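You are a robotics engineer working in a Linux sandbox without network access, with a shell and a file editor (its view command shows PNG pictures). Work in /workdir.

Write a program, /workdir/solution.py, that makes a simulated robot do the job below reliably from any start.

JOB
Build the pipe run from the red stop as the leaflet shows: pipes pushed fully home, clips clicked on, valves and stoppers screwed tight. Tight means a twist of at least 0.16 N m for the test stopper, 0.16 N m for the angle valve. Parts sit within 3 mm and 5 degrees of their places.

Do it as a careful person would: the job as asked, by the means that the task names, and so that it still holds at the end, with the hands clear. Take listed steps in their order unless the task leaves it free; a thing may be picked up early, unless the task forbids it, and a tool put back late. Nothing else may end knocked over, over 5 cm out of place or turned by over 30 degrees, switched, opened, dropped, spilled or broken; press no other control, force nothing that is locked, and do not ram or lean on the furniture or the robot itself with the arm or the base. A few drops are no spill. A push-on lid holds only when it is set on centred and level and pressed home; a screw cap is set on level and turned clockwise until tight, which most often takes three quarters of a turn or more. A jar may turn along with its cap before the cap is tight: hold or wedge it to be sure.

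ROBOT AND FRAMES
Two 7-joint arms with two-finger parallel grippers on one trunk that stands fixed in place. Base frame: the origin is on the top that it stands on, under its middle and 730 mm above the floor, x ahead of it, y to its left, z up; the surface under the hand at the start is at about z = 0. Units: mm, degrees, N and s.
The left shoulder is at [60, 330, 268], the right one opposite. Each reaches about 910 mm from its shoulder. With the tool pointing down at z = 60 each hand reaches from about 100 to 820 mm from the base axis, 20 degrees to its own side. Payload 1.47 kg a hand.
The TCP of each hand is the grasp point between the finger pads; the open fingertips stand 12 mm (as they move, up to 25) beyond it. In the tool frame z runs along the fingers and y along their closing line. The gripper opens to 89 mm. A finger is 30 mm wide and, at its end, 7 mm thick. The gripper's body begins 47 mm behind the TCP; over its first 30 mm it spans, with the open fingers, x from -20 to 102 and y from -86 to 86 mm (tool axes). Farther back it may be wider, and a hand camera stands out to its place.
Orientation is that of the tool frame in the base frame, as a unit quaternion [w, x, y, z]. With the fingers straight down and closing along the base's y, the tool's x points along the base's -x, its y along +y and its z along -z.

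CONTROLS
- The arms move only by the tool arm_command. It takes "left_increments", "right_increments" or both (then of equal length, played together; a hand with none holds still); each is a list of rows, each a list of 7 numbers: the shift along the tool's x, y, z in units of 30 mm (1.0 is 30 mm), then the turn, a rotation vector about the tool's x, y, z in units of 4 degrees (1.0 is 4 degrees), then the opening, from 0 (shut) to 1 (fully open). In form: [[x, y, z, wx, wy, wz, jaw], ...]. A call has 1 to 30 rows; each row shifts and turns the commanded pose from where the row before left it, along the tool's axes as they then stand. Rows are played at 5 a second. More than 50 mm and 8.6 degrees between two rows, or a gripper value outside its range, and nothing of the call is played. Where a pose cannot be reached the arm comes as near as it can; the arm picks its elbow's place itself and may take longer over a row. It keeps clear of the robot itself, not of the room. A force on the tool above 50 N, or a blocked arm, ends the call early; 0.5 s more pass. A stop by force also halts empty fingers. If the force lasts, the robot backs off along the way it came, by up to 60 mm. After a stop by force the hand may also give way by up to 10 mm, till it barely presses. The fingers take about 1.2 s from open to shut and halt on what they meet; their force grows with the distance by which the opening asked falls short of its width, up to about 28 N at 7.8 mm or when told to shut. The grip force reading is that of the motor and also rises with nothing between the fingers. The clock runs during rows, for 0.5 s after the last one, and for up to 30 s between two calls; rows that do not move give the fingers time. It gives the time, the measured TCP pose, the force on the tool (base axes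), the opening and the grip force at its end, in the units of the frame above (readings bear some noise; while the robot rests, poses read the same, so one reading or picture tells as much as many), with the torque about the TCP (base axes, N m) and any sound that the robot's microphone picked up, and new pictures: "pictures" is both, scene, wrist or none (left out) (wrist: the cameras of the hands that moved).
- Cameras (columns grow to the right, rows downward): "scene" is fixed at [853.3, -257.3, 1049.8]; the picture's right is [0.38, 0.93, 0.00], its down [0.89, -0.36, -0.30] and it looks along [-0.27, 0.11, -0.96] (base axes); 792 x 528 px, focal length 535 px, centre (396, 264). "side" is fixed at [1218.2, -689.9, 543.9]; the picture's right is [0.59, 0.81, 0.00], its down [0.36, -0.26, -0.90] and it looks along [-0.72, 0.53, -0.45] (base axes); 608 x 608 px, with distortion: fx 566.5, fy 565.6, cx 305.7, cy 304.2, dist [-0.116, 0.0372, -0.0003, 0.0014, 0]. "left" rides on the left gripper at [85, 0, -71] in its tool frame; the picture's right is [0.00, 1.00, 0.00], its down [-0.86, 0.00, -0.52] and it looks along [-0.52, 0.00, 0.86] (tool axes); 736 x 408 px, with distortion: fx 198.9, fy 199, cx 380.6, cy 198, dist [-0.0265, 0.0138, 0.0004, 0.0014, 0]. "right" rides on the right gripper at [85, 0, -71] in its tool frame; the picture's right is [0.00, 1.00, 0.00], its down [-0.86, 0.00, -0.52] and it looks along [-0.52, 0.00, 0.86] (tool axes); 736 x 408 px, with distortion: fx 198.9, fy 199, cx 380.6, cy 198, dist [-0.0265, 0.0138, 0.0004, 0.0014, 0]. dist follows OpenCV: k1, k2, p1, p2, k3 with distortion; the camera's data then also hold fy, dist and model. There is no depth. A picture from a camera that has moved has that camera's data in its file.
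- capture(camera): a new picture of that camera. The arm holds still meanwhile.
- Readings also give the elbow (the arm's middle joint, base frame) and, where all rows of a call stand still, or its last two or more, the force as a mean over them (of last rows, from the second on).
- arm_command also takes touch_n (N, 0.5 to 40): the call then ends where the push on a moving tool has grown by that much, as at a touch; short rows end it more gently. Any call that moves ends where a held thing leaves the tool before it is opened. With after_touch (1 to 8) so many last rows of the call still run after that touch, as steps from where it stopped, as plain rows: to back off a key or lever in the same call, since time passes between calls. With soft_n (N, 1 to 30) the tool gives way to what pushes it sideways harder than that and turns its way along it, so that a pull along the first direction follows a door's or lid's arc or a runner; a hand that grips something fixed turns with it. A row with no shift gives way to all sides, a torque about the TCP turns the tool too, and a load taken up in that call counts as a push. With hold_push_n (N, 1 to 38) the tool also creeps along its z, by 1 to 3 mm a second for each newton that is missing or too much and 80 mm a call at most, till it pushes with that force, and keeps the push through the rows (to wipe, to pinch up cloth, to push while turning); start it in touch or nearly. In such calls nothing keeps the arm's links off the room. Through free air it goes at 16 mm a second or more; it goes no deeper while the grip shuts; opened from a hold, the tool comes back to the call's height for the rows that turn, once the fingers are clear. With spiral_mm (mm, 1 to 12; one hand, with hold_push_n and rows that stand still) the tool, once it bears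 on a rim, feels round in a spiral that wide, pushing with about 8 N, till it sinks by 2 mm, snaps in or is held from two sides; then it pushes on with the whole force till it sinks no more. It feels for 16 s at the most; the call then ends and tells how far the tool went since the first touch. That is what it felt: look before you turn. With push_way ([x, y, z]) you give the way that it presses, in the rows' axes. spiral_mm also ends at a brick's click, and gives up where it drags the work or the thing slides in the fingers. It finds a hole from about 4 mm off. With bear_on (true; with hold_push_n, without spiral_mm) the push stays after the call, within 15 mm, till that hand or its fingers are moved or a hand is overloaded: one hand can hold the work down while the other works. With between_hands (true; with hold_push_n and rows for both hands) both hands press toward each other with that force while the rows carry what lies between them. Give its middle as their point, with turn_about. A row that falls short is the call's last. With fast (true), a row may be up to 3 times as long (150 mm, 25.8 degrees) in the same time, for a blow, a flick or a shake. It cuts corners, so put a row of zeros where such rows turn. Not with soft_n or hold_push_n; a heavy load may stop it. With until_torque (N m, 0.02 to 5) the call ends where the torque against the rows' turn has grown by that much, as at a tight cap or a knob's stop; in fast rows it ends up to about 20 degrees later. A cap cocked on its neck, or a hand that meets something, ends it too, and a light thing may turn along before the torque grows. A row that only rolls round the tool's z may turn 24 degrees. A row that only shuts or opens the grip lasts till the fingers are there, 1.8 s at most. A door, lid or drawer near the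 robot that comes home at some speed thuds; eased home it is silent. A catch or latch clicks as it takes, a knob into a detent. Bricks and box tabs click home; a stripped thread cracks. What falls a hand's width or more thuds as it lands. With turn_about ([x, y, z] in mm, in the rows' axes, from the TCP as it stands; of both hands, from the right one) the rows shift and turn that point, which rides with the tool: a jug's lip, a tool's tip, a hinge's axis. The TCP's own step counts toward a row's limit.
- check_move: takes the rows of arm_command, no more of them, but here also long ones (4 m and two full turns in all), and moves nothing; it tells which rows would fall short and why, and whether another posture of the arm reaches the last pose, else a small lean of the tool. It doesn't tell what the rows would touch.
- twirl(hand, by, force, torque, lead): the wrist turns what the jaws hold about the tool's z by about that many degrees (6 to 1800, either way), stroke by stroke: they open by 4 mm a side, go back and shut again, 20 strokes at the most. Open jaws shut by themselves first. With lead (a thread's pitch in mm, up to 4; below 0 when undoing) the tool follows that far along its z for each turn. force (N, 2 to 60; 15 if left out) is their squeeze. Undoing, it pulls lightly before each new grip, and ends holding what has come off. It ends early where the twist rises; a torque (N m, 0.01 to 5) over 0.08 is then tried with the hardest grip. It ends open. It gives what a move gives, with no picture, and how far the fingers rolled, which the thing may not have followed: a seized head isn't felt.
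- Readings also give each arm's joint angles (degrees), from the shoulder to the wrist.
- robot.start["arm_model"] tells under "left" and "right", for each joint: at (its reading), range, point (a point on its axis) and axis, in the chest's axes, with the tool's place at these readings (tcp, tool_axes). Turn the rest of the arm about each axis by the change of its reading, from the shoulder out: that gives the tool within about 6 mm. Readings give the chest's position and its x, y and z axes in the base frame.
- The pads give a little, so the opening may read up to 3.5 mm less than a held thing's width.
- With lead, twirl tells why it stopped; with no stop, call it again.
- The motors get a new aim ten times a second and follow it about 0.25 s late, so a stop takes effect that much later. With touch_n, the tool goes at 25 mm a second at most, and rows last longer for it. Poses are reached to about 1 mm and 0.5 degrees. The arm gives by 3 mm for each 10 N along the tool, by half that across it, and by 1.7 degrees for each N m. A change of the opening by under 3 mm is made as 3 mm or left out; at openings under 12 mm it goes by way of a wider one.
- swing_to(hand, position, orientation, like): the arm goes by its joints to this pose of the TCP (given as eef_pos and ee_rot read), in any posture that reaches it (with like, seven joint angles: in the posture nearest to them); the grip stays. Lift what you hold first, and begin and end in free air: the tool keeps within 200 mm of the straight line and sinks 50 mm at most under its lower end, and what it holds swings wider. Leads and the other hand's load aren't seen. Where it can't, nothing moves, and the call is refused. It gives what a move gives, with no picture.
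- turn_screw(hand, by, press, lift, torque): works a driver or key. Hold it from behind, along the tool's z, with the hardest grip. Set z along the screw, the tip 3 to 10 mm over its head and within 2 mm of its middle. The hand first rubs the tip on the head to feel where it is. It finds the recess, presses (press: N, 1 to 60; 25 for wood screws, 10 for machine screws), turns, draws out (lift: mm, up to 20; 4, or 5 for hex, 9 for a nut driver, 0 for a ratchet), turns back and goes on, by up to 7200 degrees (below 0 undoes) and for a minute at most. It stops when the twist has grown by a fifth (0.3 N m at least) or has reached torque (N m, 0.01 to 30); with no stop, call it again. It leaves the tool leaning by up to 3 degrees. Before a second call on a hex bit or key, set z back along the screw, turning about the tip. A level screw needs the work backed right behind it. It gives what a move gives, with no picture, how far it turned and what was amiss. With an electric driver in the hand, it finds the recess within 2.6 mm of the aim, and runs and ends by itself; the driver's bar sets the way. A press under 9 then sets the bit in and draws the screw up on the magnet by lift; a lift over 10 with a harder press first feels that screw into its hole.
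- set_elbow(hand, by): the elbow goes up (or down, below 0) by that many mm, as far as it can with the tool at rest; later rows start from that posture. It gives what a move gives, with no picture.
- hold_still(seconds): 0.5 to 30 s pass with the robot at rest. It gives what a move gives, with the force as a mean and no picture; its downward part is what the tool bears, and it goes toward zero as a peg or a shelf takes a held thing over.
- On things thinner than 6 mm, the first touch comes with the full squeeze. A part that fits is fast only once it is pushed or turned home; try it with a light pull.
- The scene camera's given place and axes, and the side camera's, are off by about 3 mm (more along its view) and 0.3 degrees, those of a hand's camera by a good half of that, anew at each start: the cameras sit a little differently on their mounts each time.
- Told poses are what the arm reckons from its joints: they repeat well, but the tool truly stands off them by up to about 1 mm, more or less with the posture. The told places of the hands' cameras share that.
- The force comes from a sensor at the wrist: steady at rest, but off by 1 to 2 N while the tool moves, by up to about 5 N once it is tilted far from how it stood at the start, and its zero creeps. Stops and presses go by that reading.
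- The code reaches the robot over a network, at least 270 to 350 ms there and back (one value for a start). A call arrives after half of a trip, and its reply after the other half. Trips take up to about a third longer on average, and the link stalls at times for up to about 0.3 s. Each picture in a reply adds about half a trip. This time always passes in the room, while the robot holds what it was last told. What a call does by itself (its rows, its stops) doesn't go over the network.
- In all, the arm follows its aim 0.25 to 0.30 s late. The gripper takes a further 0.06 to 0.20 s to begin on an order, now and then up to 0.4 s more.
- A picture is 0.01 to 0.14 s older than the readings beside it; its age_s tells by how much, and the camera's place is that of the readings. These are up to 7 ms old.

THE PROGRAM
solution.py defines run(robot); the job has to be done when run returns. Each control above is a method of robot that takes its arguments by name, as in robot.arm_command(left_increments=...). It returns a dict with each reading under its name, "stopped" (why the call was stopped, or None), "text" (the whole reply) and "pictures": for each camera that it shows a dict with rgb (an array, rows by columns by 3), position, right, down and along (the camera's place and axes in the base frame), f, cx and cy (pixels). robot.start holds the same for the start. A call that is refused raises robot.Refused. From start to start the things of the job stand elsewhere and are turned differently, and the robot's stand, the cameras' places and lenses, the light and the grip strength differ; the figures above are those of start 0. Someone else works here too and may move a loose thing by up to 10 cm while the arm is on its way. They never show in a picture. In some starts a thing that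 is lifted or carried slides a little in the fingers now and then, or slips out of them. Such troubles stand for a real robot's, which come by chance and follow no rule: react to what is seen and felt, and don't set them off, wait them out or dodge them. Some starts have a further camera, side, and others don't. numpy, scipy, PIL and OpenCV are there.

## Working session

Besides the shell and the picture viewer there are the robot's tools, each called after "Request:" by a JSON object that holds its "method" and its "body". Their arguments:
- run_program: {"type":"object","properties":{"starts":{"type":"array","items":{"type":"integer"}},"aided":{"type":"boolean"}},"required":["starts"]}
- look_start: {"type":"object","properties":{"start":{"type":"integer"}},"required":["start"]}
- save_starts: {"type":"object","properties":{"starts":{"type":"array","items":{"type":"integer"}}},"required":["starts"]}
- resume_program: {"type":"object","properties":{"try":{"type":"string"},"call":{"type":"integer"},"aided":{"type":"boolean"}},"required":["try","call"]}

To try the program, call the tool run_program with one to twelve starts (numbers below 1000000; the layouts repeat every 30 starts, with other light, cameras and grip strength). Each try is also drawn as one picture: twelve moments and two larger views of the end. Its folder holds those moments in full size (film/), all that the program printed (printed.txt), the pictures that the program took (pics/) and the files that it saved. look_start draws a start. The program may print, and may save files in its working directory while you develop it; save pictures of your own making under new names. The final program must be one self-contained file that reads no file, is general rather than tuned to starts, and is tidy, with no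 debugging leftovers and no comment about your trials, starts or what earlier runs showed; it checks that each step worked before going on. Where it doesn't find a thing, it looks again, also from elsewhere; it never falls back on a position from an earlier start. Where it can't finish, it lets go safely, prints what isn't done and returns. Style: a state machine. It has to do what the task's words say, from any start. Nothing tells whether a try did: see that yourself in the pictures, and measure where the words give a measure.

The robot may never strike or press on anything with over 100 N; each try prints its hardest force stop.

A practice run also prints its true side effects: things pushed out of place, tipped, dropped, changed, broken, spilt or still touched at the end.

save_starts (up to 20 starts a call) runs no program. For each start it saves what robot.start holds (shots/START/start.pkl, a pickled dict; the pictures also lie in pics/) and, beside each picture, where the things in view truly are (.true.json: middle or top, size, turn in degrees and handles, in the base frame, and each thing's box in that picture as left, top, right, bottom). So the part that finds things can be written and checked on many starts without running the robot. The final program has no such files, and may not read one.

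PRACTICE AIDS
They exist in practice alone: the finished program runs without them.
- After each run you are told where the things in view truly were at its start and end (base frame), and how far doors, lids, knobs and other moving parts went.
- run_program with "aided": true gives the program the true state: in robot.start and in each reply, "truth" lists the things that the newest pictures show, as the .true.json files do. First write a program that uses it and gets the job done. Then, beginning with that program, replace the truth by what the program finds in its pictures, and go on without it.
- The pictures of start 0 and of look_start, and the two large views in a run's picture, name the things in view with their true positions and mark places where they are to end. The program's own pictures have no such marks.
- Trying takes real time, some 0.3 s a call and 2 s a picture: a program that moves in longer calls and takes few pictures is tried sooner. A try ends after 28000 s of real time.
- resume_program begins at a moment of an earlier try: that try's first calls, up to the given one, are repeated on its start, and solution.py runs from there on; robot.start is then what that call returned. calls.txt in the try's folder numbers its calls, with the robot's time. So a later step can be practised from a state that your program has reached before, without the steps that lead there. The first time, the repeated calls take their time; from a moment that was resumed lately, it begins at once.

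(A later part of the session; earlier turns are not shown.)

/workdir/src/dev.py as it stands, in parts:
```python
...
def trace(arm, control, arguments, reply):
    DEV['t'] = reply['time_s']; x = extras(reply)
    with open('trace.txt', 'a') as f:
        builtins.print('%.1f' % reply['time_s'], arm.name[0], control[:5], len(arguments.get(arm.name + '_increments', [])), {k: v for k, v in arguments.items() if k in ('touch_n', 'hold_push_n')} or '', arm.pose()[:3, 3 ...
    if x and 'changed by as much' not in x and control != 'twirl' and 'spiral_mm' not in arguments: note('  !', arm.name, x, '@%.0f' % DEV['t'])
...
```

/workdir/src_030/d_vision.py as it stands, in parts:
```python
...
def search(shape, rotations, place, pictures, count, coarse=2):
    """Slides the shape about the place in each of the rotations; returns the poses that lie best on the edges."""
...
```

```bash
cd /workdir; for s in 26 22 3 0 13 5; do echo == $s; grep -h -E "DRIVE|pushed|relaxed|holding|verify|SETBACK|  !" runs/036_start$s/log.txt | cut -c1-150 | head -46; done
```

```text
== 26
DRIVE elbow 1 @116/134
  pushed to [ 0.5 -0.5  0. ] [-0.1  1.1  2. ] (0, 0)
  relaxed [0.6 0.6 0.3] [ 1.   0.1 -0.1] [-0.1  0.2  0.1]
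  verify plain 0.85 [0.1 0.9 0.4] [0.4 0.2 0.1] #14 at [ 464. -104.   40.] err [ 0.2 -0.3  0.8] tilt 1/0
DRIVE pipe 1 @192/209
  holding [ 465.3 -121.2   82.1] [-2.6 -0.5 30.1]
  pushed to [-4.9 -0.3 -1.7] [-0.4 18.8 -0.5] (0, 0)
  relaxed [-4.7 -0.3 -2.1] [ 0.3  2.4 -2. ] [-1.  -1.2 29.6]
  verify plain 1.37 [-0.4  0.   0.5] [ 0.8  0.2 -0.3] #22 at [466. -52.  37.] err [0.9 0.3 1.3] tilt 1/1
DRIVE tee 1 @367/480
  pushed to [-0.5  0.1  1.1] [0.  6.2 0.6] (0, 0)
  relaxed [ 0.1  0.2 -0.2] [-0.5  1.   1.3] [-0.1 -0.2 -0.1]
  verify plain 0.96 [0.1 0.2 0.6] [-0.4 -0.1 -0.3] #30 at [465.   9.  40.] err [-0.2  0.7  1. ] tilt 0/0
DRIVE pipe 2 @484/590
  holding [465.2  -2.9  82.2] [-2.2 -0.9 29.3]
  pushed to [-5.6 -0.1 -0.4] [ 0.6 30.3  0.5] (0, 0)
  relaxed [-5.4 -0.7 -0.8] [-1.2  2.2 -0.9] [-2.3 -3.1 29.8]
  verify plain 1.23 [ 0.1 -1.4 -0.5] [-0.9  0.5 -1.3] #41 at [467.  67.  36.] err [ 0.4 -0.2 -0.1] tilt 1/8
DRIVE tee 2 @690/941
  pushed to [-0.7 -0.6 -0.5] [-0.5  6.   0.3] (0, 0)
  relaxed [-0.7  0.4 -0.2] [0.2 0.9 1.8] [ 0.1 -0.2  0.2]
  verify plain 0.93 [-0.2  0.7  0.4] [ 0.3 -0.2  0.4] #52 at [465. 126.  40.] err [ 0.3 -0.7  0.9] tilt 0/0
DRIVE pipe 3 @833/1115
  holding [465.4 115.1  82.2] [-2.1 -1.2 28.9]
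  pushed to [-5.2  0.1  0.2] [-0.5 30.9  1.8] (0, 0)
  relaxed [-4.7 -0.7 -0.2] [0.1 0.5 0.4] [-1.5 -3.4 29.1]
  verify plain 1.15 [ 2.2 -0.7 -0.8] [-0.4  3.  -1.6] #65 at [466. 188.  36.] err [ 0.3  2.7 -0.5] tilt 3/12
SETBACK the pipe is not home @962/1406
DRIVE pipe 3 @1007/1445
  holding [466.4 113.8  82.2] [-1.9 -2.  28.3]
  pushed to [-6.3 -0.2 -0. ] [-1.2 30.6  2.6] (0, 0)
  relaxed [-5.3 -1.  -0.3] [0.3 1.  0.4] [-1.  -3.1 28.3]
  verify plain 1.20 [-0.5 -1.1  0.2] [-1.3  0.6 -1. ] #72 at [467. 185.  37.] err [-0.1 -0.4  1. ] tilt 1/12
DRIVE elbow 2 @1174/1729
  pushed to [-0.4 -0.6  0.1] [-0.7  4.5  2. ] (0, 0)
  relaxed [-0.3 -0.2  0.1] [0.1 0.9 1.5] [ 0.3  0.3 -0.4]
  verify plain 1.11 [-0.5  0.1  0.2] [-0.1  0.1 -0.4] #80 at [466. 238.  40.] err [0.8 0.2 1. ] tilt 0/0
== 22
DRIVE elbow 1 @86/90
  pushed to [0.4 0.3 0.1] [0.4 0.5 1.6] (0, 0)
  relaxed [0.4 0.3 0.1] [0.4 0.5 1.6] [-0.2  0.1 -0.4]
  verify plain 0.80 [0.2 0.4 0.1] [ 0.3 -0.4  0.4] #11 at [ 464. -155.   40.] err [-0.9 -0.9  0.7] tilt 0/0
DRIVE pipe 1 @154/155
  holding [ 465.1 -172.6   83. ] [-2.8 -0.2 28.2]
  pushed to [-5.1 -0.7 -1.5] [ 1.4 18.  -1. ] (0, 0)
  relaxed [-4.6 -1.  -2.3] [ 0.5  3.2 -0.8] [-1.9 -1.1 28. ]
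  verify plain 1.22 [-1.3 -0.6  0.5] [-1.4 -0.4 -0.7] #19 at [ 466. -103.   38.] err [-0.2 -1.4  1.9] tilt 1/2
DRIVE tee 1 @312/413
  pushed to [-0.7  0.4  0.8] [-0.1  4.8  0.1] (0, 0)
  relaxed [-0.3  0.1 -0.1] [0.  0.9 1.3] [ 0.3 -0.1  0.5]
  verify plain 0.95 [-0.  -0.3  0.3] [-0.5 -0.1  0.5] #27 at [466. -42.  40.] err [-0.3  0.4  0.9] tilt 1/0
DRIVE pipe 2 @412/522
  holding [465.9 -52.9  82.4] [-2.  -1.6 31. ]
  pushed to [-5.3 -0.  -2. ] [ 0.1 20.3 -1.4] (0, 0)
  relaxed [-5.2 -0.4 -2.5] [ 0.4  0.9 -0.6] [-2.  -2.2 31.1]
  verify plain 1.26 [ 1.1 -0.7  0.3] [-0.4  0.8 -0.7] #35 at [466.  18.  37.] err [ 0.1 -0.3  1.1] tilt 1/4
DRIVE tee 2 @603/825
  pushed to [ 1.5 -0.6  0.2] [0.7 5.6 2.8] (0, 0)
  relaxed [ 2.  -0.7  0.1] [0.7 0.4 1.3] [ 0.4 -0.2  0.2]
  verify plain 0.85 [ 1.5 -0.5  0. ] [-0.4 -0.6  0.6] #46 at [466.  78.  40.] err [-0.2 -0.4  0.8] tilt 1/0
SETBACK the tee is not home @646/890
DRIVE tee 2 @686/928
  pushed to [ 1.6 -0.2 -0.2] [0.3 4.7 2.7] (0, 0)
  relaxed [ 1.9 -0.2 -0.1] [-0.1  1.   0.1] [ 0.4 -0.1 -0.3]
  verify plain 0.84 [ 1.4  1.2 -0.1] [ 1.  -0.7 -0.5] #53 at [465.  77.  40.] err [-0.2 -0.6  0.7] tilt 1/0
SETBACK the tee is not home @707/954
DRIVE tee 2 @758/1002
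SETBACK row 1 steps farther than a row can; nothing moved @764/1013
DRIVE tee 2 @841/1138
  pushed to [18.2  0.4  1.3] [0.4 5.4 2.2] (0, 0)
  relaxed [18.4 -0.   1. ] [-0.3  0.2  1.6] [-0.3  0.4 -0.2]
  pushed to [18.   1.5  1.3] [1.2 5.1 1.3] (1.5, 0)
  relaxed [18.8  0.4  1.3] [-0.3 -0.3  0.9] [-0.4  0.4 -0.4]
  pushed to [18.1 -0.7  1. ] [-0.1  5.7  2.3] (-1.5, 0)
  relaxed [18.4 -1.1  1.2] [-0.1  0.9  0.9] [-0.4  0.6 -0.2]
  pushed to [17.8  0.7  3.8] [0.  5.3 1.3] (0, 2.5)
  relaxed [19.1 -0.4  2.4] [-0.2 -0.3  1.3] [ 0.   0.3 -0.2]
  pushed to [17.5  2.7  3.6] [0.5 5.4 2. ] (2, 2.5)
  relaxed [17.8  2.5  3.1] [-0.1  1.1  1.5] [-0.1  0.5 -0.2]
  pushed to [17.7 -1.1  3.2] [-0.5  5.   1.2] (-2, 2.5)
  relaxed [18.  -2.2  2.6] [-0.3  0.9  1. ] [-0.3  0.6 -0.2]
  pushed to [17.7  2.9  1.6] [1.9 7.3 2.2] (3, 0)
  relaxed [18.   1.9  1.9] [-0.3  0.6  1.6] [-0.2  0.3 -0.3]
  pushed to [18.  -2.6  1. ] [-0.4  4.7  1.6] (-3, 0)
== 3
DRIVE elbow 1 @116/132
  pushed to [ 0.4  0.2 -0.1] [-0.1  0.6  1.3] (0, 0)
  relaxed [ 0.4  0.2 -0.1] [-0.1  0.6  1.3] [-0.1 -0.6 -0.2]
  verify plain 0.89 [ 0.3 -0.1  0.2] [ 0.  -0.   0.6] #14 at [ 466. -204.   40.] err [0.7 0.4 0.7] tilt 0/0
DRIVE pipe 1 @211/223
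  holding [ 466. -221.   82.] [-2.1 -0.2 30.9]
  pushed to [-4.7 -0.7 -0.6] [ 0.7 14.1  1.1] (0, 0)
  relaxed [-4.5 -0.9 -0.8] [ 0.5  0.8 -0.6] [-2.4 -1.7 31.2]
  verify plain 1.36 [-0.2 -0.1  0.8] [-0.7 -0.8 -0.4] #25 at [ 467. -152.   37.] err [ 0.5 -0.7  0.5] tilt 1/2
DRIVE tee 1 @377/467
  pushed to [-0.4  0.5  0. ] [-0.3  4.9  0.8] (0, 0)
  relaxed [0.5 0.7 0.1] [-0.1  0.3  0. ] [ 0.2 -0.2 -0.1]
  verify plain 0.90 [ 1.1 -0.2  0.3] [-0.3 -0.2  0.2] #33 at [466. -91.  40.] err [1.2 0.3 0.7] tilt 1/0
DRIVE pipe 2 @493/579
  holding [ 466.3 -101.7   82.1] [-2.  -0.7 29.5]
  pushed to [-4.9 -0.9 -1.4] [ 1.3 23.  -0.5] (0, 0)
  relaxed [-4.6 -1.3 -1.6] [ 1.1  0.6 -0.7] [-1.7 -3.1 29.8]
  verify plain 1.22 [ 0.1 -0.7  0.6] [-0.1  0.3 -0.8] #44 at [467. -33.  37.] err [1.5 0.1 1.1] tilt 0/4
DRIVE tee 2 @696/892
  pushed to [-0.5 -0.4  0. ] [-0.2  5.9  2.1] (0, 0)
  relaxed [-0.3  0.3 -0.1] [0.3 1.  0.2] [ 0.1 -0.1  0.2]
  verify plain 0.95 [-0.1 -0.2  0.3] [-0.2 -0.2 -0.3] #55 at [467.  27.  40.] err [ 0.8 -0.3  1. ] tilt 1/0
DRIVE pipe 3 @857/1077
  holding [466.7  15.1  81.9] [-2.2 -1.8 28.1]
  pushed to [-4.8 -0.9 -0.3] [ 1.6 30.7  0.4] (0, 0)
  relaxed [-3.7 -1.4 -0.6] [ 1.4  0.7 -0.4] [-2.3 -3.8 28.8]
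  verify plain 1.32 [-0.4 -0.7 -0.1] [-1.  -0.2 -1.2] #68 at [467.  85.  36.] err [ 1.4 -0.5  0.4] tilt 1/11
DRIVE elbow 2 @1045/1427
  pushed to [14.1  0.4  0.2] [0.1 4.  0.3] (0, 0)
  relaxed [14.5 -0.1  0.3] [-0.2  0.6  0.1] [-0.3  0.3  0.3]
  pushed to [14.2  1.   0.1] [0.9 5.4 2. ] (1.5, 0)
  relaxed [14.6  1.  -0. ] [ 0.2  0.8 -0.2] [-0.5  0.3  0.2]
  pushed to [14.3 -0.9  0.5] [-0.9  4.2  2.5] (-1.5, 0)
  relaxed [14.5 -0.5  0.7] [ 0.   1.  -0.2] [-0.5  0.1  0.3]
  pushed to [13.7 -0.2  1.5] [ 0.1  5.2 -0.1] (0, 2.5)
  relaxed [14.8  0.2  1.5] [0.4 0.2 0.1] [-0.4  0.3  0.4]
  pushed to [13.2  1.9  1.7] [ 0.3  5.3 -0.1] (2, 2.5)
  relaxed [13.9  1.7  1.9] [0.2 0.9 0.2] [-0.4  0.1  0.4]
  pushed to [13.1 -1.9  1.3] [ 0.2  5.4 -0.4] (-2, 2.5)
  relaxed [13.6 -2.3  1.3] [0.2 1.1 0. ] [-0.5  0.3  0.4]
  pushed to [13.   2.2  1. ] [0.8 6.3 3.2] (3, 0)
  relaxed [13.5  1.8  1.3] [ 0.2  0.7 -0.3] [-0.4  0.1  0.5]
  pushed to [13.3 -2.1  0.9] [-2.2  4.9  3.4] (-3, 0)
  relaxed [13.4 -1.7  1.2] [ 0.1  1.1 -0.1] [-0.4  0.1  0.3]
  verify plain 1.06 [13.8 -0.2  0.3] [-0.2 -0.2  0.5] #76 at [467. 154.  40.] err [ 1.1 -0.3  0.9] tilt 0/0
SETBACK the elbow is not home @1186/1674
== 0
DRIVE elbow 1 @80/83
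  pushed to [-0.1  0.4 -0. ] [0.2 0.6 1.3] (0, 0)
  relaxed [-0.1  0.4 -0. ] [0.2 0.6 1.3] [-0.5  0.3 -0.2]
  verify plain 1.02 [-0.1 -0.3  0.2] [ 0.   0.3 -0. ] #11 at [ 465. -304.   40.] err [0.  0.  0.8] tilt 0/0
DRIVE pipe 1 @162/159
  holding [ 465.5 -322.3   82.3] [-1.7 -0.5 29.5]
  pushed to [-5.  -0.6 -0.3] [ 0.3 26.8  0.4] (0, 0)
  relaxed [-4.8 -0.5 -0.3] [ 2.   2.2 -1.3] [-2.1 -1.7 29.5]
  verify plain 1.46 [-0.5  1.5  0.4] [0.2 0.1 1. ] #19 at [ 463. -252.   37.] err [-0.8 -0.4  1.4] tilt 0/5
DRIVE tee 1 @330/439
  pushed to [-0.9  0.3  0.3] [-0.1  7.1  0.4] (0, 0)
  relaxed [-0.4  0.3 -0.1] [0.1 0.9 1.1] [-0.1  0.4  0.1]
  verify plain 1.01 [-0.1  0.4  0.1] [-0.1  0.1 -0. ] #27 at [ 465. -192.   40.] err [ 0.1 -0.   0.7] tilt 0/0
DRIVE pipe 2 @429/539
  holding [ 465.7 -203.5   82.3] [-1.5  0.  30.4]
  pushed to [-5.8  0.1  0.3] [-0.6 14.4  1.6] (0, 0)
  relaxed [-5.6  0.1 -0.4] [ 0.7  0.3 -0.5] [-1.2 -0.5 30.5]
  verify plain 1.43 [1.6 0.2 2.1] [ 0.2 -2.  -0.4] #36 at [ 465. -132.   39.] err [-0.2 -0.6  1. ] tilt 2/7
SETBACK the pipe is not home @533/721
  ! left heard: thud | stopped (left hand): the force on the tool passed its limit at 62 N (the readings are from after the stop); the commanded pose 
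SETBACK stopped (left hand): the force on the tool passed its limit at 62 N (the readings are from after the stop); the commanded pose is now the meas
SETBACK the fingers did not shut on the pipe as planned @710/915
DRIVE pipe 2 @780/993
  holding [ 462.2 -205.2   78.1] [-5.4 -0.3 32. ]
  pushed to [-5.2 -4.4  1.9] [ 6.4 21.   2.4] (0, 0)
  relaxed [-4.  -4.8  3.4] [2.4 2.6 0.8] [ -7.4 -12.3  30.1]
  verify plain 0.77 [12.  1. -0.] [ 0.3 -0.2  1.9] #61 at [ 467. -120.   36.] err [-4.5 17.1  2.2] tilt 0/119
SETBACK the pipe is not home @894/1311
== 13
DRIVE elbow 1 @88/92
  pushed to [-0.1 -0.7 -0. ] [-0.1  1.1  1.2] (0, 0)
  relaxed [-0.1 -0.7 -0. ] [-0.1  1.1  1.2] [-0.3  0.2  0.4]
  verify plain 0.85 [0.2 0.  0.5] [0.1 0.1 0.5] #11 at [ 466. -105.   40.] err [ 0.6 -0.7  1.3] tilt 0/0
DRIVE pipe 1 @158/161
  holding [ 466.5 -122.9   82.6] [-2.5 -1.  28.4]
  pushed to [-4.7 -1.1 -0.6] [ 1.1 29.5  0.8] (0, 0)
  relaxed [-4.2 -1.2 -0.8] [ 1.9  1.8 -1.8] [-1.4 -1.8 27.8]
  verify plain 1.36 [ 0.  -0.   0.2] [-0.1  1.2 -1.2] #19 at [466. -52.  37.] err [ 0.8 -0.5  1.2] tilt 1/7
DRIVE tee 1 @337/460
  pushed to [0.2 0.3 0.4] [0.2 4.8 0.5] (0, 0)
  relaxed [ 0.6 -0.5  0.1] [-0.7  0.1  1.5] [ 0.1 -0.2 -0.2]
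  verify plain 0.84 [ 0.2 -1.   0.4] [-0.5 -0.   0.5] #27 at [466.   8.  40.] err [-0.1 -0.4  0.8] tilt 1/0
DRIVE pipe 2 @441/561
  holding [466.6  -3.6  82.1] [-0.6 -0.1 28.4]
  pushed to [-4.8 -1.2 -0.5] [ 2.  29.7 -0.1] (0, 0)
  relaxed [-4.2 -1.8 -0.9] [-0.3  2.3  0.7] [-2.1 -3.1 29.8]
  verify plain 1.30 [-0.1 -1.1  0.6] [-0.4  0.7 -1.4] #35 at [467.  66.  38.] err [ 0.2 -0.3  1.6] tilt 1/8
DRIVE tee 2 @641/908
  pushed to [-0.5 -0.   0. ] [-0.1  6.   2.4] (0, 0)
  relaxed [-0.3  0.3  0.2] [-0.1  0.5 -0.6] [ 0.2  0.2 -0.1]
  verify plain 1.00 [-0.1  0.2  0.4] [-0.1 -0.   0. ] #46 at [466. 126.  40.] err [ 0.7 -0.2  1.4] tilt 0/0
DRIVE pipe 3 @733/1024
  holding [466.3 114.3  82.3] [-1.4 -0.1 28.4]
  pushed to [-4.9 -0.9 -0. ] [ 0.4 30.1  1.6] (0, 0)
  relaxed [-4.3 -1.8 -0.5] [0.6 0.6 0.1] [-3.  -3.9 29.7]
  verify plain 1.30 [ 0.1 -1.1 -0. ] [-0.3  0.6 -1.5] #54 at [467. 185.  37.] err [ 0.2 -0.5  1. ] tilt 1/11
DRIVE elbow 2 @975/1435
  pushed to [-1.7  0.9  0. ] [0.4 4.  0.3] (0, 0)
  relaxed [-1.1 -0.2  0.1] [-0.7  0.3  1.2] [ 0.  -0.4  0.2]
  verify plain 1.04 [ 0.2 -0.4  0.5] [ 0.1  0.2 -0.3] #67 at [467. 239.  40.] err [ 0.6 -0.1  1.5] tilt 0/0
== 5
DRIVE elbow 1 @98/100
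  pushed to [ 0.3 -0.5  0.3] [0.  0.3 1. ] (0, 0)
  relaxed [ 0.3 -0.5  0.3] [0.  0.3 1. ] [ 0.  -0.1  0.3]
  verify plain 0.99 [ 1.2 -0.5  0.6] [-0.1  0.1  0.7] #14 at [ 465. -253.   40.] err [ 0.1 -0.   0.6] tilt 0/0
DRIVE pipe 1 @186/187
  holding [ 465.7 -271.3   82.6] [-2.1  0.7 32.5]
  pushed to [-5.7 -1.7 -1.4] [ 2.1 29.1 -0.8] (0, 0)
  relaxed [ 0.4  0.1 -1.1] [ 1.   4.6 -1.2] [-1.6 -3.3 31.7]
  verify plain 0.83 [13.8  1.3  0.8] [ 0.1  4.7 -4.3] #22 at [ 464. -188.   38.] err [ 0.3 -7.7  5.8] tilt 5/16
SETBACK the pipe is not home @303/420
SETBACK no grasp was found @341/456
SETBACK no grasp was found @404/513
DRIVE pipe 1 @485/584
  holding [ 465.1 -273.7   82.5] [-2.   0.4 28.9]
  pushed to [-5.4 -0.4  0.6] [-0.5 16.1  2.6] (0, 0)
  relaxed [-5.2 -0.2 -0.1] [ 0.9  2.7 -0.5] [-3.  -1.3 28.7]
  verify plain 1.43 [2.1 0.5 2.2] [ 0.1 -2.  -0.3] #52 at [ 465. -200.   39.] err [ 0.2 -0.   0.8] tilt 2/12
SETBACK the pipe is not home @594/769
```

```bash
cd /workdir; cat > /tmp/curves.py <<'E'
import re,sys,numpy as np
def rows(run):
    out=[]
    for l in open(f'/workdir/runs/{run}/trace.txt'):
        m=re.findall(r'\[([^\]]*)\]',l); w=l.split()
        try: out.append((float(w[0]),w[1],w[2],*[np.array(x.split(),float) for x in m[:3]],float(re.search(r'gap (\S+)',l)[1]),l))
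        except Exception as e: pass
    return out
if __name__=='__main__':
  for run in sys.argv[2:]:
    R=rows(run); L=[l for l in open(f'/workdir/runs/{run}/log.txt') if l[0]!=' ']
    for a,b in zip(L,L[1:]):
        if a.startswith('DRIVE') and re.search(sys.argv[1],a):
            t0,t1=[float(re.search(r'@(\d+)',x)[1]) for x in (a,b)]
            h=[r for r in R if r[0]<t0+.6][-1][1]
            S=[r for r in R if t0<r[0]<t1 and r[1]==h and r[6]>5 and r[6]<45]
            k=int(np.argmin([r[3][1] for r in S])); S=S[:k+1][:60]
            print(run[4:],a.split('@')[0][6:],h,' '.join('%.0f:%.0f'%(r[3][1]-S[0][3][1]+21,r[4][1]) for r in S[2:]))
E
python /tmp/curves.py 'pipe|tee|elbow 2' 036_start{26,22,3,0,13,5} | cut -c1-330
```

```text
start26 pipe 1  l 21:-0 20:-0 18:-0 16:-0 15:-0 14:1 14:3 14:4 14:7 14:8 13:10 13:12 13:14 13:15 12:17 11:17 6:13 5:13 4:13 3:13 0:14 -1:14 -2:14 -4:14 -4:15 -5:16 -5:18 -6:19 -6:11 -5:7 -5:6 -5:3 -5:1 -5:3 -5:2 -5:2 -6:-0
start26 tee 1  r 18:0 16:1 14:-0 14:1 12:0 10:0 9:1 8:1 7:1 4:0 3:0 2:1 0:1 -1:1 -2:3 -2:4 -2:6
start26 pipe 2  l 21:-0 21:-0 21:0 20:0 19:0 17:0 16:0 14:1 14:4 14:5 13:6 12:7 11:8 11:9 10:10 9:11 8:12 7:13 6:13 4:13 3:13 2:13 0:13 -1:13 -2:15 -2:17 -2:19 -2:21 -2:22 -2:25 -3:27 -3:28 -3:31 -4:30 -5:30 -6:30 -6:19 -6:12 -6:8 -6:5 -6:4 -6:3 -6:3 -6:2 -6:-0
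start26 tee 2  l 18:-0 16:-0 15:1 13:-0 12:0 10:0 9:-0 7:-0 6:0 4:-0 4:1 1:-0 0:1 -0:3 -0:6 -1:3
start26 pipe 3  l 18:0 17:0 15:2 16:4 15:6 15:9 14:9 13:10 13:12 12:13 12:15 11:17 10:17 10:19 8:19 7:19 5:19 4:19 2:19 1:20 -0:20 -1:22 -1:23 -1:25 -2:27 -2:30 -3:31 -4:28 -5:31
start26 pipe 3  l 21:2 21:2 21:1 21:4 21:5 21:9 21:11 21:14 21:15 21:17 21:19 21:21 21:24 20:25 20:27 20:28 20:31 18:31 17:31 15:31
start26 elbow 2  l 21:1 19:1 18:0 16:0 15:0 14:2 12:-0 11:0 8:-0 7:1 5:1 5:0 2:1 1:1 -1:0 -1:2 -2:4
start22 pipe 1  l 18:0 17:3 17:4 16:7 16:8 16:8 12:7 12:8 11:9 11:10 10:11 8:11 7:10 5:11 4:11 2:10 2:11 -0:11 -0:14 -1:15 -1:16 -2:17 -2:18 -4:18 -4:18
start22 tee 1  r 18:1 17:0 16:0 14:0 13:0 12:-0 9:0 8:0 6:0 6:1 4:1 2:-0 1:0 -0:2 -0:4 -1:5 -0:4 -0:3 -0:2 -0:1 -0:-0 -1:0
start22 pipe 2  l 18:0 17:2 15:1 14:1 13:3 13:5 13:8 13:10 13:11 13:14 12:15 10:12 9:15 9:16 8:17 8:18 8:20 7:21 5:20 4:20 2:19 -1:19 -2:19 -3:20 -4:19 -6:20 -6:12
start22 tee 2  l 20:1 18:0 16:0 16:1 14:0 12:1 11:1 9:0 8:1 7:0 5:0 4:1 2:1 -0:1 -0:3
start22 tee 2  l 
start22 tee 2  r 
start22 tee 2  r 18:1 17:2 17:4 17:5 17:4 17:3 17:1 17:0 20:-1 19:0 19:-1 19:1 17:1 17:4 17:5 17:3 17:3 17:2 17:2 17:1 18:-0 20:-0 20:-0 20:-0 20:0 19:0 17:2 17:4 17:6 17:3 17:2 17:2 17:1 19:-0 19:-0 20:-0 19:-0 18:0 17:2 17:3 17:5 17:4 17:2 17:2 17:2 17:2 18:-0 20:-1 21:-0 20:0 19:-0 17:1 17:3 16:5
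start3 pipe 1  l 18:1 17:2 16:3 16:5 16:8 16:10 15:11 15:13 15:15 14:16 14:16 12:16 12:17 7:12 5:13 4:13 2:13 0:13 -1:13 -2:13 -4:13 -4:14
start3 tee 1  r 18:1 17:1 15:1 14:1 12:0 11:1 9:1 8:1 6:0 5:1 3:0 2:0 0:0 -1:1 -2:2 -2:5
start3 pipe 2  l 19:-1 17:1 15:0 15:2 14:5 14:6 13:6 12:8 11:8 10:9 9:10 8:10 7:10 6:10 4:10 3:10 1:10 0:11 -1:12 -1:13 -2:15 -2:17 -2:17 -2:21 -3:21 -3:23 -5:23 -5:13 -5:9 -5:7 -5:4 -4:3 -4:4 -4:2 -4:1 -5:0
start3 tee 2  l 18:0 16:1 15:1 13:0 12:1 10:0 8:0 7:0 6:0 5:1 2:-0 2:0 -0:0 -0:3 -1:6 -1:3 -1:2 -0:1 -1:0
start3 pipe 3  l 17:-0 16:0 14:0 12:-1 12:0 10:-0 9:-0 7:-0 6:0 4:-0 3:-0 1:2 1:4 1:5 1:8 1:10 1:12 1:14 1:15 1:17 1:19 0:20 0:22 -0:25 -0:26 -0:28 -1:30 -2:31 -3:30 -5:31 -5:18
start3 elbow 2  l 18:0 17:1 15:0 14:1 13:2 13:4 13:3 13:3 13:1 13:1 15:-0 16:-1 15:1 13:1 13:2 13:5 13:5 13:1 13:1 15:-1 15:-2 16:-2 15:-1 14:1 13:3 13:4 13:4 13:1 15:0 15:0 15:0 16:0 15:0 13:2 13:4 12:5 12:3 13:2 13:2 13:1 13:0 16:0 15:0 16:-0 16:0 14:0 13:2 12:4 12:5 12:3 12:2 12:1 15:-1 15:-0 15:-0 15:0 13:-0 13:1
start3 elbow 2  r 21:3 21:2 21:2 21:1 21:1 23:-1 24:-0 24:-0 24:-0 23:1 21:2 20:3 20:5 20:3 21:2 21:1 21:1 22:-2 24:-2 24:-2 23:1 22:1 21:3 20:5 21:4 21:2 21:2 21:1 21:0 23:0 24:-0 22:0 21:0 20:3 20:4 20:3 20:3 20:1 20:1 21:0 22:-0 24:-0 23:-1 22:0 21:2 21:4 20:5 20:4 20:3 20:3 20:1 20:1 23:-0 23:-0 21:-0 20:2 20:4 20:5
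start3 elbow 2  r 21:4 21:3 21:1 21:1 22:-0 24:-1 24:-1 24:-1 24:-1 24:1 22:1 21:2 21:4 20:5 20:4 21:2 21:2 21:1 23:-1 24:-2 24:-2 23:1 22:1 21:3 20:5 21:4 21:2 21:1 21:1 23:0 24:0 24:0 23:-0 21:0 21:2 21:4 20:4 21:1 21:0 23:-0 24:-1 24:-1 24:-0 22:-0 21:3 21:4 21:5 21:4 21:2 21:2 21:0 22:-1 25:0 23:0 24:0 22:-0 21:0 21:3
start3 elbow 2  r 21:3 21:5 21:4 21:3 21:2 21:1 22:-1 23:-1 24:-2 24:-2 24:1 24:2 22:2 21:4 21:6 21:3 21:3 21:2 21:3 21:1 21:1 22:-0 24:-0 24:0 24:-1 23:2 21:2 21:3 20:6 21:3 21:1 21:1 21:1 22:-0 24:0 24:0 22:0 22:0 21:2 20:4 20:5 20:4 21:3 21:3 21:1 22:-0 24:-1 23:0 22:-0 21:2 20:4 20:5 20:4 20:4 20:3 21:1 21:0 23:-0
start0 pipe 1  l 18:-0 16:-0 16:1 14:2 14:4 13:4 13:6 13:8 12:8 11:9 10:9 10:10 9:13 9:14 8:15 7:16 5:14 4:15 3:15 1:14 0:15 -2:16 -2:18 -2:20 -2:22 -2:23 -2:26 -3:26 -5:26 -5:27 -6:27 -6:16 -6:10 -5:8 -5:4 -5:4 -5:3 -5:4 -5:2 -8:1 -8:0
start0 tee 1  r 19:0 16:0 15:1 13:0 12:0 10:-0 9:0 8:0 6:0 5:0 2:0 2:0 -0:0 -1:1 -2:2 -2:4 -2:7
start0 pipe 2  l 18:0 17:1 15:0 14:0 12:-0 11:0 10:0 8:1 8:3 7:5 7:9 7:9 7:11 7:13 7:16 7:18 6:19 2:13 1:14 -1:15 -2:13 -4:15 -6:14 -6:6 -6:4 -6:3 -6:3 -6:2 -6:2 -6:1 -6:0 -6:-0 -6:0
start0 pipe 2  l 21:-0 21:0 21:2 21:6 21:9 21:10 20:10 20:12 20:12 19:14 18:15 17:16 17:16 16:17 15:18 15:20 14:20 13:21 12:21 11:22 11:22 10:24 9:25 8:25 7:27 6:26 4:26 -1:22 -2:22 -4:21 -6:21 -6:13
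start13 pipe 1  l 20:0 18:1 16:0 15:2 15:4 15:6 15:7 15:10 14:12 11:9 11:11 10:12 9:13 8:14 7:14 6:14 4:14 3:13 1:14 -0:14 -1:16 -1:17 -1:18 -1:22 -1:23 -1:24 -2:26 -2:28 -3:28 -3:28 -5:29 -6:30 -6:18 -5:12 -5:7 -5:6 -5:4 -5:4 -5:3 -5:2 -6:0
start13 tee 1  r 18:1 16:0 15:0 13:1 12:1 11:1 8:-0 7:0 6:1 4:-0 3:1 1:0 1:1 -1:3 -1:4 -1:5
start13 pipe 2  l 18:-0 17:0 16:0 15:2 15:5 15:8 15:10 13:9 13:10 12:11 11:13 10:13 10:15 9:16 7:16 6:16 4:16 3:15 2:16 0:16 -1:17 -1:19 -1:19 -1:23 -2:24 -2:26 -2:27 -2:29 -4:30 -5:30 -5:18 -4:12 -4:7 -4:6 -4:3 -4:2 -4:1 -4:2 -5:-0
start13 tee 2  l 21:1 20:-0 17:-0 17:0 15:1 14:1 11:0 10:0 9:1 7:1 6:1 4:-0 3:0 1:-0 0:0 -1:2 -2:4 -2:6
start13 pipe 3  l 18:0 17:3 17:4 15:5 15:6 14:8 14:9 12:10 12:10 10:10 9:10 7:10 5:10 4:10 3:10 2:12 2:13 1:17 1:18 1:20 1:22 1:25 1:26 0:28 0:30 -1:31 -4:28 -4:30
start13 elbow 2  r 17:0 16:0 14:0 13:1 12:2 10:0 9:1 7:-0 6:1 4:0 3:1 2:1 -0:-0 -2:-0 -3:2 -4:4
start5 pipe 1  l 18:0 17:0 15:1 15:3 14:8 14:8 14:9 14:12 14:14 13:14 13:17 12:18 12:18 12:20 12:23 11:24 11:26 10:27 9:26 8:27 7:27 5:28 4:28 3:28 2:29 1:29 -0:29 -2:29 -4:30 -5:29 -6:29
start5 pipe 1  l 21:0 21:0 21:0 20:0 18:0 18:0 16:0 14:0 12:0 11:0 10:0 8:1 8:4 8:7 8:8 8:10 7:13 7:15 7:16 7:18 3:13 2:15 2:16 -0:16 -1:16 -3:16 -4:16 -6:16 -6:7 -6:5 -6:3 -6:2 -6:2 -6:1 -6:3 -6:3 -6:0
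```

```bash
cd /workdir; awk '/^FIND pipe 2/{f=1} f' runs/036_start0/log.txt | cut -c1-170 | head -48; awk '$1>455 && $1<500 && $2=="l"' runs/036_start0/trace.txt | cut -c1-110 | head -30
```

```text
FIND pipe 2 @374/490
  recognise copper pipe plain 0.98 ev 388  #30 at [ 561. -120.   28.] err [1.1 0.9 1.6] tilt 47/7
  recognise white clip plain 1.08 ev 245  #30 at [641. -80.  21.] err [0.7 0.5 0.7] tilt 88/90
PLAN pipe 2 @388/503
  hop pipe left cost 4.0 final True width 15 lean 15 -> 15 [-13.   0.  21.] to [ 466. -132.   37.]
PICK pipe 2 @388/503
  hover plain 0.69 [-0.7 -0.5 -0.1] leeway 6.0 #31 at [ 560. -121.   28.] err [0.4 0.4 1.5] tilt 0/7
  gap 14.7 [-2.7 -0.1 -0.2] 28.0
CARRY pipe 2 @413/521
  in hand firm plain 0.55 ev 26 [ 0.3 -0.   0.2] [ 0.  -0.7  0.2] #32 at [ 466. -111.   80.] err [-0.1  0.4  0.5] tilt 1/7
  in hand slid plain 0.93 ev 59 [-5.5 -0.   6.8] [ 0.  -3.3  0.2] #32 at [ 466. -118.   76.] err [-0.1 -7.1 -4. ] tilt 3/7
  in hand firm plain 0.94 ev 60 [ 0.  -0.   0.1] [ 0.  0. -0.] #33 at [ 465. -110.   80.] err [-0.7 -6.5 -3.5] tilt 0/8
  in hand slid plain 0.92 ev 58 [-0.2  0.   0.6] [-0.  0. -0.] #33 at [ 465. -111.   80.] err [-0.7 -6.9 -3.9] tilt 0/8
  target moved [-0.6  0.   0.3]
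SET_DOWN pipe 2 @421/531
  landed -3.5 [ 0.  -0.2  0.2] [ 0.4 -0.1]
DRIVE pipe 2 @429/539
  holding [ 465.7 -203.5   82.3] [-1.5  0.  30.4]
  pushed to [-5.8  0.1  0.3] [-0.6 14.4  1.6] (0, 0)
  relaxed [-5.6  0.1 -0.4] [ 0.7  0.3 -0.5] [-1.2 -0.5 30.5]
VERIFY pipe 2 @522/707
  measure tee [-70.5   0.5  15.8] #36 at [ 464. -193.   40.] err [-0.7 -0.3  0.7] tilt 0/0
  verify plain 1.43 [1.6 0.2 2.1] [ 0.2 -2.  -0.4] #36 at [ 465. -132.   39.] err [-0.2 -0.6  1. ] tilt 2/7
SETBACK the pipe is not home @533/721
RECOVER pipe 2 @533/721
SURVEY pipe 2 @543/729
  parts co(464 -131) wh(640 -79) wh(555 -342) bl(682 143) bl(697 -188) br(419 142) br(565 241) co(459 -101) co(560 12) wh(680 -264) wh?(703 -111) ch(707 -117) ch(689 -400
FIND pipe 2 @543/731
  recognise copper pipe plain 1.32 ev 499  #39 at [ 466. -130.   39.] err [0.8 0.8 1.1] tilt 17/7
  recognise copper pipe plain 1.01 ev 413  #39 at [ 466. -118.   39.] err [ 0.8 13.   1.5] tilt 14/7
PLAN pipe 2 @558/748
  hop pipe left cost 3.1 final False width 15 lean 0 -> 0 [ 0.  0. 20.] to [395. -34.  20.]
PICK pipe 2 @558/748
  hover plain 0.96 [-0.8 -0.2 -0. ] leeway 6.0 #40 at [ 465. -118.   39.] err [ 0.  12.9  1.4] tilt 0/7
  gap 14.7 [ 0.2 -0.2  0. ] 27.8
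CARRY pipe 2 @580/768
  in hand firm plain 0.56 ev 31 [0.3 0.  0.2] [-0.  -0.5  0.2] #41 at [395. -33.  77.] err [-4.9 11.6  2.3] tilt 1/8
  in hand slid plain 0.86 ev 64 [0.3 0.  5.4] [-0.   3.2  0.2] #41 at [395. -34.  72.] err [-4.9 11.3 -2.8] tilt 3/8
  in hand firm plain 0.82 ev 60 [-0. -0.  0.] [ 0.  0. -0.] #42 at [395. -34.  78.] err [-5.  11.3 -2.4] tilt 0/9
  in hand slid plain 0.83 ev 60 [-0.2 -0.   0.2] [ 0.  -0.1 -0. ] #42 at [395. -34.  77.] err [-5.1 11.4 -2.6] tilt 0/9
  target moved [-0.8 -0.8 -0.1]
SET_DOWN pipe 2 @589/786
  landed 28.4 [ 0.1 -0.3 -0.2] [ 0.3 -0.2]
FIND pipe 2 @600/799
  recognise copper pipe plain 1.15 ev 527 tumbled #45 at [395. -47.  36.] err [-0.9 -0.3  0.9] tilt 135/9
PLAN pipe 2 @610/812
  hop pipe left cost 5.1 final True width 15 lean 26 -> 30 [-20.   0.  20.] to [ 465. -133.   37.]
PICK pipe 2 @610/812
457.3 l arm_c 2  [465.  -92.4  59.9] F [ 0.2 -0.4 -0.4] M [ 0.08  0.05 -0.01] gap 14.7 J [ 60  31 -18 108  29 
458.6 l arm_c 2  [465.2 -94.7  59.5] F [-0.1  0.3 -0.3] M [-0.04 -0.01  0.  ] gap 14.7 J [ 60  31 -18 107  29 
459.8 l arm_c 2  [465.7 -95.9  59.5] F [0.2 0.6 0.2] M [-0.05  0.04 -0.01] gap 14.7 J [ 60  31 -17 107  29  38
461.1 l arm_c 2  [465.5 -97.1  58.9] F [ 0.   0.3 -0.1] M [-0.02  0.02 -0.01] gap 14.7 J [ 60  32 -17 107  29 
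462.3 l arm_c 2  [464.9 -98.4  59.4] F [ 0.   0.5 -0.3] M [-0.05  0.02  0.  ] gap 14.7 J [ 61  32 -18 107  29 
463.6 l arm_c 2  [ 465.4 -100.2   59.1] F [ 0.1 -0.2 -0.7] M [0.03 0.03 0.  ] gap 14.7 J [ 60  32 -17 106  29 
464.8 l arm_c 2  [ 464.6 -101.3   58.9] F [ 0.2  0.2 -0.3] M [ 0.    0.05 -0.01] gap 14.7 J [ 61  32 -17 106  
466.0 l arm_c 2  [ 465.6 -102.9   58.7] F [0.3 0.4 0. ] M [-0.05  0.05 -0.01] gap 14.7 J [ 60  32 -17 106  29 
467.3 l arm_c 2  [ 465.  -104.7   58.9] F [-0.1  0.8  0.5] M [0.02 0.01 0.  ] gap 14.7 J [ 61  32 -17 106  29 
468.5 l arm_c 2  [ 465.  -105.    59.6] F [-0.7  3.   1.7] M [ 0.02  0.14 -0.1 ] gap 14.7 J [ 60  33 -17 105  
469.8 l arm_c 2  [ 464.6 -105.1   59.5] F [-1.9  5.1  2.2] M [ 0.01  0.12 -0.12] gap 14.7 J [ 61  32 -17 105  
471.0 l arm_c 2  [ 464.7 -105.1   59.6] F [-3.1  9.3  3.6] M [-0.01  0.14 -0.2 ] gap 14.7 J [ 61  33 -17 105  
472.3 l arm_c 2  [ 464.5 -105.1   59.4] F [-2.3  9.2  2. ] M [ 0.17  0.2  -0.17] gap 14.7 J [ 61  32 -17 106  
473.5 l arm_c 2  [ 464.7 -105.3   59.5] F [-1.8 11.1  1.7] M [ 0.25  0.11 -0.12] gap 14.7 J [ 61  32 -17 105  
474.8 l arm_c 2  [ 464.8 -105.3   59.6] F [-2.  13.1  2.2] M [ 0.2   0.15 -0.14] gap 14.7 J [ 61  32 -18 105  
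476.0 l arm_c 2  [ 464.7 -105.5   59.8] F [-2.5 15.7  3.1] M [ 0.27  0.13 -0.15] gap 14.7 J [ 61  33 -18 105  
477.2 l arm_c 2  [ 465.  -105.8   59.6] F [-2.4 18.4  3.8] M [ 0.31  0.13 -0.15] gap 14.7 J [ 61  33 -18 105  
478.5 l arm_c 2  [ 464.8 -106.1   59.8] F [-2.1 18.6  2.6] M [ 0.42  0.12 -0.1 ] gap 14.7 J [ 61  33 -18 105  
479.7 l arm_c 2  [ 464.2 -110.5   60.2] F [-0.2 13.  -0.4] M [ 0.32  0.02 -0.03] gap 14.7 J [ 61  33 -17 105  
481.0 l arm_c 2  [ 464.7 -111.5   60.3] F [-1.  14.4  0.5] M [ 0.3   0.07 -0.06] gap 14.7 J [ 61  33 -17 105  
482.2 l arm_c 2  [ 464.5 -113.2   60.3] F [-0.8 14.6  0.6] M [ 0.28  0.06 -0.06] gap 14.7 J [ 61  33 -17 104  
483.5 l arm_c 2  [ 464.9 -114.8   60.1] F [ 0.5 12.6 -0.6] M [ 0.32 -0.04  0.03] gap 14.7 J [ 61  33 -17 104  
484.7 l arm_c 2  [ 464.9 -116.2   60.3] F [-0.5 14.8  1.5] M [ 0.19  0.06 -0.04] gap 14.7 J [ 61  34 -17 103  
486.0 l arm_c 2  [ 465.  -118.7   60.3] F [-0.6 14.4  1.6] M [ 0.24  0.1  -0.08] gap 14.7 J [ 61  34 -17 103  
487.4 l arm_c 3  [ 464.7 -118.6   60.2] F [ 3.2  5.5 -2.2] M [0.29 0.   0.12] gap 14.7 J [ 61  34 -17 103  29 
488.6 l arm_c 2  [ 464.7 -118.6   60.2] F [ 3.7  3.9 -3.1] M [0.27 0.02 0.14] gap 14.7 J [ 61  34 -17 103  29 
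489.9 l arm_c 2  [ 464.9 -118.6   60. ] F [ 1.6  3.3 -1.3] M [0.19 0.05 0.08] gap 14.7 J [ 61  34 -17 104  29 
491.2 l arm_c 2  [ 464.9 -118.6   60. ] F [ 1.4  3.4 -1.5] M [0.16 0.01 0.07] gap 14.7 J [ 61  34 -17 104  29 
492.4 l arm_c 2  [ 464.9 -118.6   59.9] F [ 1.5  2.5 -1.9] M [0.14 0.04 0.07] gap 14.7 J [ 61  34 -17 104  29 
493.6 l arm_c 2  [ 465.  -118.5   59.8] F [ 1.   2.4 -0.6] M [0.13 0.02 0.06] gap 14.7 J [ 61  34 -16 104  29 
```

```bash
cd /workdir; awk '/^FIND pipe 1/{f=1} f' runs/036_start5/log.txt | cut -c1-170 | head -64; awk '$1>215 && $1<275 && $2=="l"' runs/036_start5/trace.txt | cut -c1-110 | awk 'NR%2' | head -24
```

```text
FIND pipe 1 @124/127
  recognise copper pipe plain 1.00 ev 410  #17 at [ 560. -205.   27.] err [0.  0.  0.1] tilt 5/4
  recognise white clip plain 0.89 ev 239  #17 at [ 643. -188.   20.] err [-0.1  0.3  0.4] tilt 92/90
  recognise chrome valve plain 1.09 ev 113  #17 at [ 642. -236.   23.] err [ 0.2 -1.  -1.9] tilt 85/87
PLAN pipe 1 @137/139
  hop pipe left cost 4.1 final True width 15 lean 15 -> 15 [13.  0. 21.] to [ 465. -199.   37.]
PICK pipe 1 @137/139
  hover plain 0.52 [ 0.9 -1.   0. ] leeway 6.0 #18 at [ 561. -206.   27.] err [ 0.9 -0.9  0.1] tilt 0/4
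  gap 15.1 [-1.4 -1.7 -0.2] 27.3
CARRY pipe 1 @166/161
  in hand firm plain 0.68 ev 37 [-0.1 -0.   0. ] [0.  0.2 0.3] #19 at [ 464. -177.   81.] err [ 0.4 -1.3  0.5] tilt 0/5
  in hand slid plain 0.87 ev 54 [-4.1 -0.   6.8] [ 0.1 -3.1  0.5] #19 at [ 464. -183.   76.] err [ 0.3 -7.4 -4.5] tilt 3/5
  target moved [0.  0.  0.2]
SET_DOWN pipe 1 @171/168
  landed -2.5 [-0.7  0.3  4.5] [ 0.6 -0.5]
DRIVE pipe 1 @186/187
  holding [ 465.7 -271.3   82.6] [-2.1  0.7 32.5]
  pushed to [-5.7 -1.7 -1.4] [ 2.1 29.1 -0.8] (0, 0)
  relaxed [ 0.4  0.1 -1.1] [ 1.   4.6 -1.2] [-1.6 -3.3 31.7]
VERIFY pipe 1 @292/407
  measure elbow [-189.7    0.8   15.8] #22 at [ 465. -255.   40.] err [-0.5 -0.3  0.7] tilt 0/0
  verify plain 0.83 [13.8  1.3  0.8] [ 0.1  4.7 -4.3] #22 at [ 464. -188.   38.] err [ 0.3 -7.7  5.8] tilt 5/16
SETBACK the pipe is not home @303/420
RECOVER pipe 1 @303/420
SURVEY pipe 1 @314/428
  parts br(574 -335) co(464 -187) wh(642 -187) ch(642 -236) bl(586 192) bl(696 -351) br(425 201) br(681 311) co(562 -72) co(465 -157) co(563 64) wh(679 34) wh(647 187) wh
FIND pipe 1 @314/431
  recognise copper pipe plain 1.11 ev 443  #25 at [ 463. -180.   33.] err [-0.6  0.1  0.8] tilt 12/16
  recognise copper pipe plain 0.82 ev 292  #25 at [ 450. -170.   24.] err [-14.5  10.1  -8.3] tilt 68/16
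PLAN pipe 1 @328/444
FIND pipe 1 @328/445
  recognise copper pipe plain 0.91 ev 358  #28 at [ 450. -168.   25.] err [-14.3  12.4  -7.2] tilt 19/16
PLAN pipe 1 @341/456
SETBACK no grasp was found @341/456
RECOVER pipe 1 @341/456
SURVEY pipe 1 @351/463
  parts br(574 -335) co(463 -179) wh(642 -187) ch(642 -236) co(449 -167) bl(586 191) bl(696 -352) br(424 200) br(681 310) co(561 -72) co(562 63) wh(679 34) wh(646 186) wh
FIND pipe 1 @351/466
  recognise copper pipe plain 1.18 ev 473  #31 at [ 463. -180.   32.] err [-0.7 -0.   0.4] tilt 22/16
  recognise copper pipe plain 1.03 ev 378  #31 at [ 449. -182.   23.] err [-14.7  -2.3  -9. ] tilt 7/16
PLAN pipe 1 @365/478
FIND pipe 1 @365/478
  recognise copper pipe plain 0.97 ev 378  #34 at [ 449. -181.   24.] err [-14.6  -1.2  -7.6] tilt 7/16
PLAN pipe 1 @380/491
FIND pipe 1 @380/491
  recognise copper pipe plain 1.10 ev 477  #37 at [561. -71.  27.] err [-0.5  0.3  1.1] tilt 22/7
PLAN pipe 1 @392/501
FIND pipe 1 @392/502
  recognise copper pipe plain 1.29 ev 578  #40 at [560.  64.  27.] err [-0.8  0.5  0.9] tilt 37/7
PLAN pipe 1 @404/512
FIND pipe 1 @404/513
PLAN pipe 1 @404/513
SETBACK no grasp was found @404/513
RECOVER pipe 1 @404/513
SURVEY pipe 1 @413/519
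  parts br(574 -335) wh(642 -187) ch(642 -236) co(449 -181) co(560 -70) co(560 64) bl(584 191) bl(696 -352) br(423 199) br(679 310) co(464 -158) wh(678 34) wh(645 186) wh
FIND pipe 1 @413/522
  recognise copper pipe plain 1.35 ev 585  #43 at [ 463. -180.   33.] err [-0.8  0.1  0.6] tilt 13/16
  recognise copper pipe plain 0.90 ev 352  #43 at [ 481. -160.   24.] err [17.5 20.  -7.6] tilt 15/16
PLAN pipe 1 @428/534
FIND pipe 1 @428/534
  recognise copper pipe plain 0.97 ev 330 tumbled #46 at [ 464. -176.   32.] err [-0.4  3.7  0.2] tilt 60/16
PLAN pipe 1 @442/548
  hop pipe left cost 8.1 final True width 15 lean 26 -> 15 [13.  0. 21.] to [ 465. -201.   36.]
216.0 l arm_c 2  [ 464.7 -168.3   55.1] F [0.  0.4 0.3] M [-0.04  0.05 -0.01] gap 14.8 J [ 61  39 -15  95  32 
218.5 l arm_c 2  [ 465.1 -170.5   55.4] F [0.2 2.6 1.4] M [0.   0.04 0.02] gap 14.8 J [ 61  40 -15  95  32  39
221.1 l arm_c 2  [ 465.3 -171.    55.3] F [-1.4  8.1  2.4] M [ 0.08  0.04 -0.05] gap 14.8 J [ 61  40 -15  94  
223.6 l arm_c 2  [ 465.3 -171.2   55.3] F [-1.1 11.8  2.5] M [ 0.15  0.06 -0.1 ] gap 14.8 J [ 62  40 -15  94  
226.2 l arm_c 2  [ 465.5 -172.3   55.3] F [-0.5 14.3  1.9] M [ 0.28  0.09 -0.02] gap 14.8 J [ 62  40 -15  94  
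228.7 l arm_c 2  [ 465.9 -173.4   54.7] F [-1.  17.6  2.2] M [ 0.29  0.09 -0.04] gap 14.8 J [ 61  40 -15  94  
231.3 l arm_c 2  [ 465.8 -173.7   54.6] F [ 0.2 19.8  0.8] M [ 0.23  0.04 -0.03] gap 14.8 J [ 61  40 -15  94  
233.8 l arm_c 2  [ 466.3 -174.    54.4] F [-0.9 24.5  2.3] M [ 0.26  0.07 -0.03] gap 14.8 J [ 61  40 -15  94  
236.3 l arm_c 2  [ 466.3 -175.1   54.2] F [-0.4 26.7  1.8] M [ 0.35  0.03 -0.05] gap 14.8 J [ 61  41 -15  93  
238.8 l arm_c 2  [ 466.3 -177.3   53.9] F [ 0.3 27.2 -0.4] M [0.38 0.06 0.11] gap 14.8 J [ 61  41 -15  93  31 
241.3 l arm_c 2  [ 466.2 -180.    53.7] F [ 1.3 27.9 -0.3] M [0.4  0.04 0.08] gap 14.8 J [ 62  41 -15  92  31 
243.8 l arm_c 2  [ 466.3 -182.2   53.7] F [ 1.5 28.2 -0.1] M [0.47 0.03 0.08] gap 14.8 J [ 62  41 -15  92  31 
246.3 l arm_c 2  [ 466.5 -184.1   53.6] F [ 2.3 28.7 -0.9] M [0.53 0.01 0.08] gap 14.8 J [ 61  42 -15  91  32 
248.8 l arm_c 2  [ 466.3 -187.6   54. ] F [ 0.9 29.2 -1.2] M [0.52 0.04 0.06] gap 14.8 J [ 62  42 -15  90  31 
251.3 l arm_c 2  [ 466.2 -190.1   53.8] F [ 1.7 29.4  0.2] M [0.52 0.05 0.05] gap 14.8 J [ 62  42 -15  90  31 
254.2 l arm_c 4  [ 466.3 -191.7   53.8] F [ 7.4 14.9 -6.6] M [ 0.59 -0.05  0.26] gap 14.8 J [ 62  42 -15  90  
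257.1 l arm_c 3  [ 466.2 -189.6   53.5] F [ 3.8 11.  -3.3] M [0.57 0.02 0.15] gap 14.8 J [ 61  42 -14  91  32 
260.0 l arm_c 3  [ 465.1 -185.9   53.7] F [ 2.4  7.7 -3.1] M [0.21 0.02 0.05] gap 14.8 J [ 61  41 -14  93  32 
262.5 l arm_c 2  [ 464.7 -185.7   54. ] F [ 2.1  4.8 -1.4] M [0.13 0.03 0.05] gap 14.8 J [ 60  41 -13  93  33 
```

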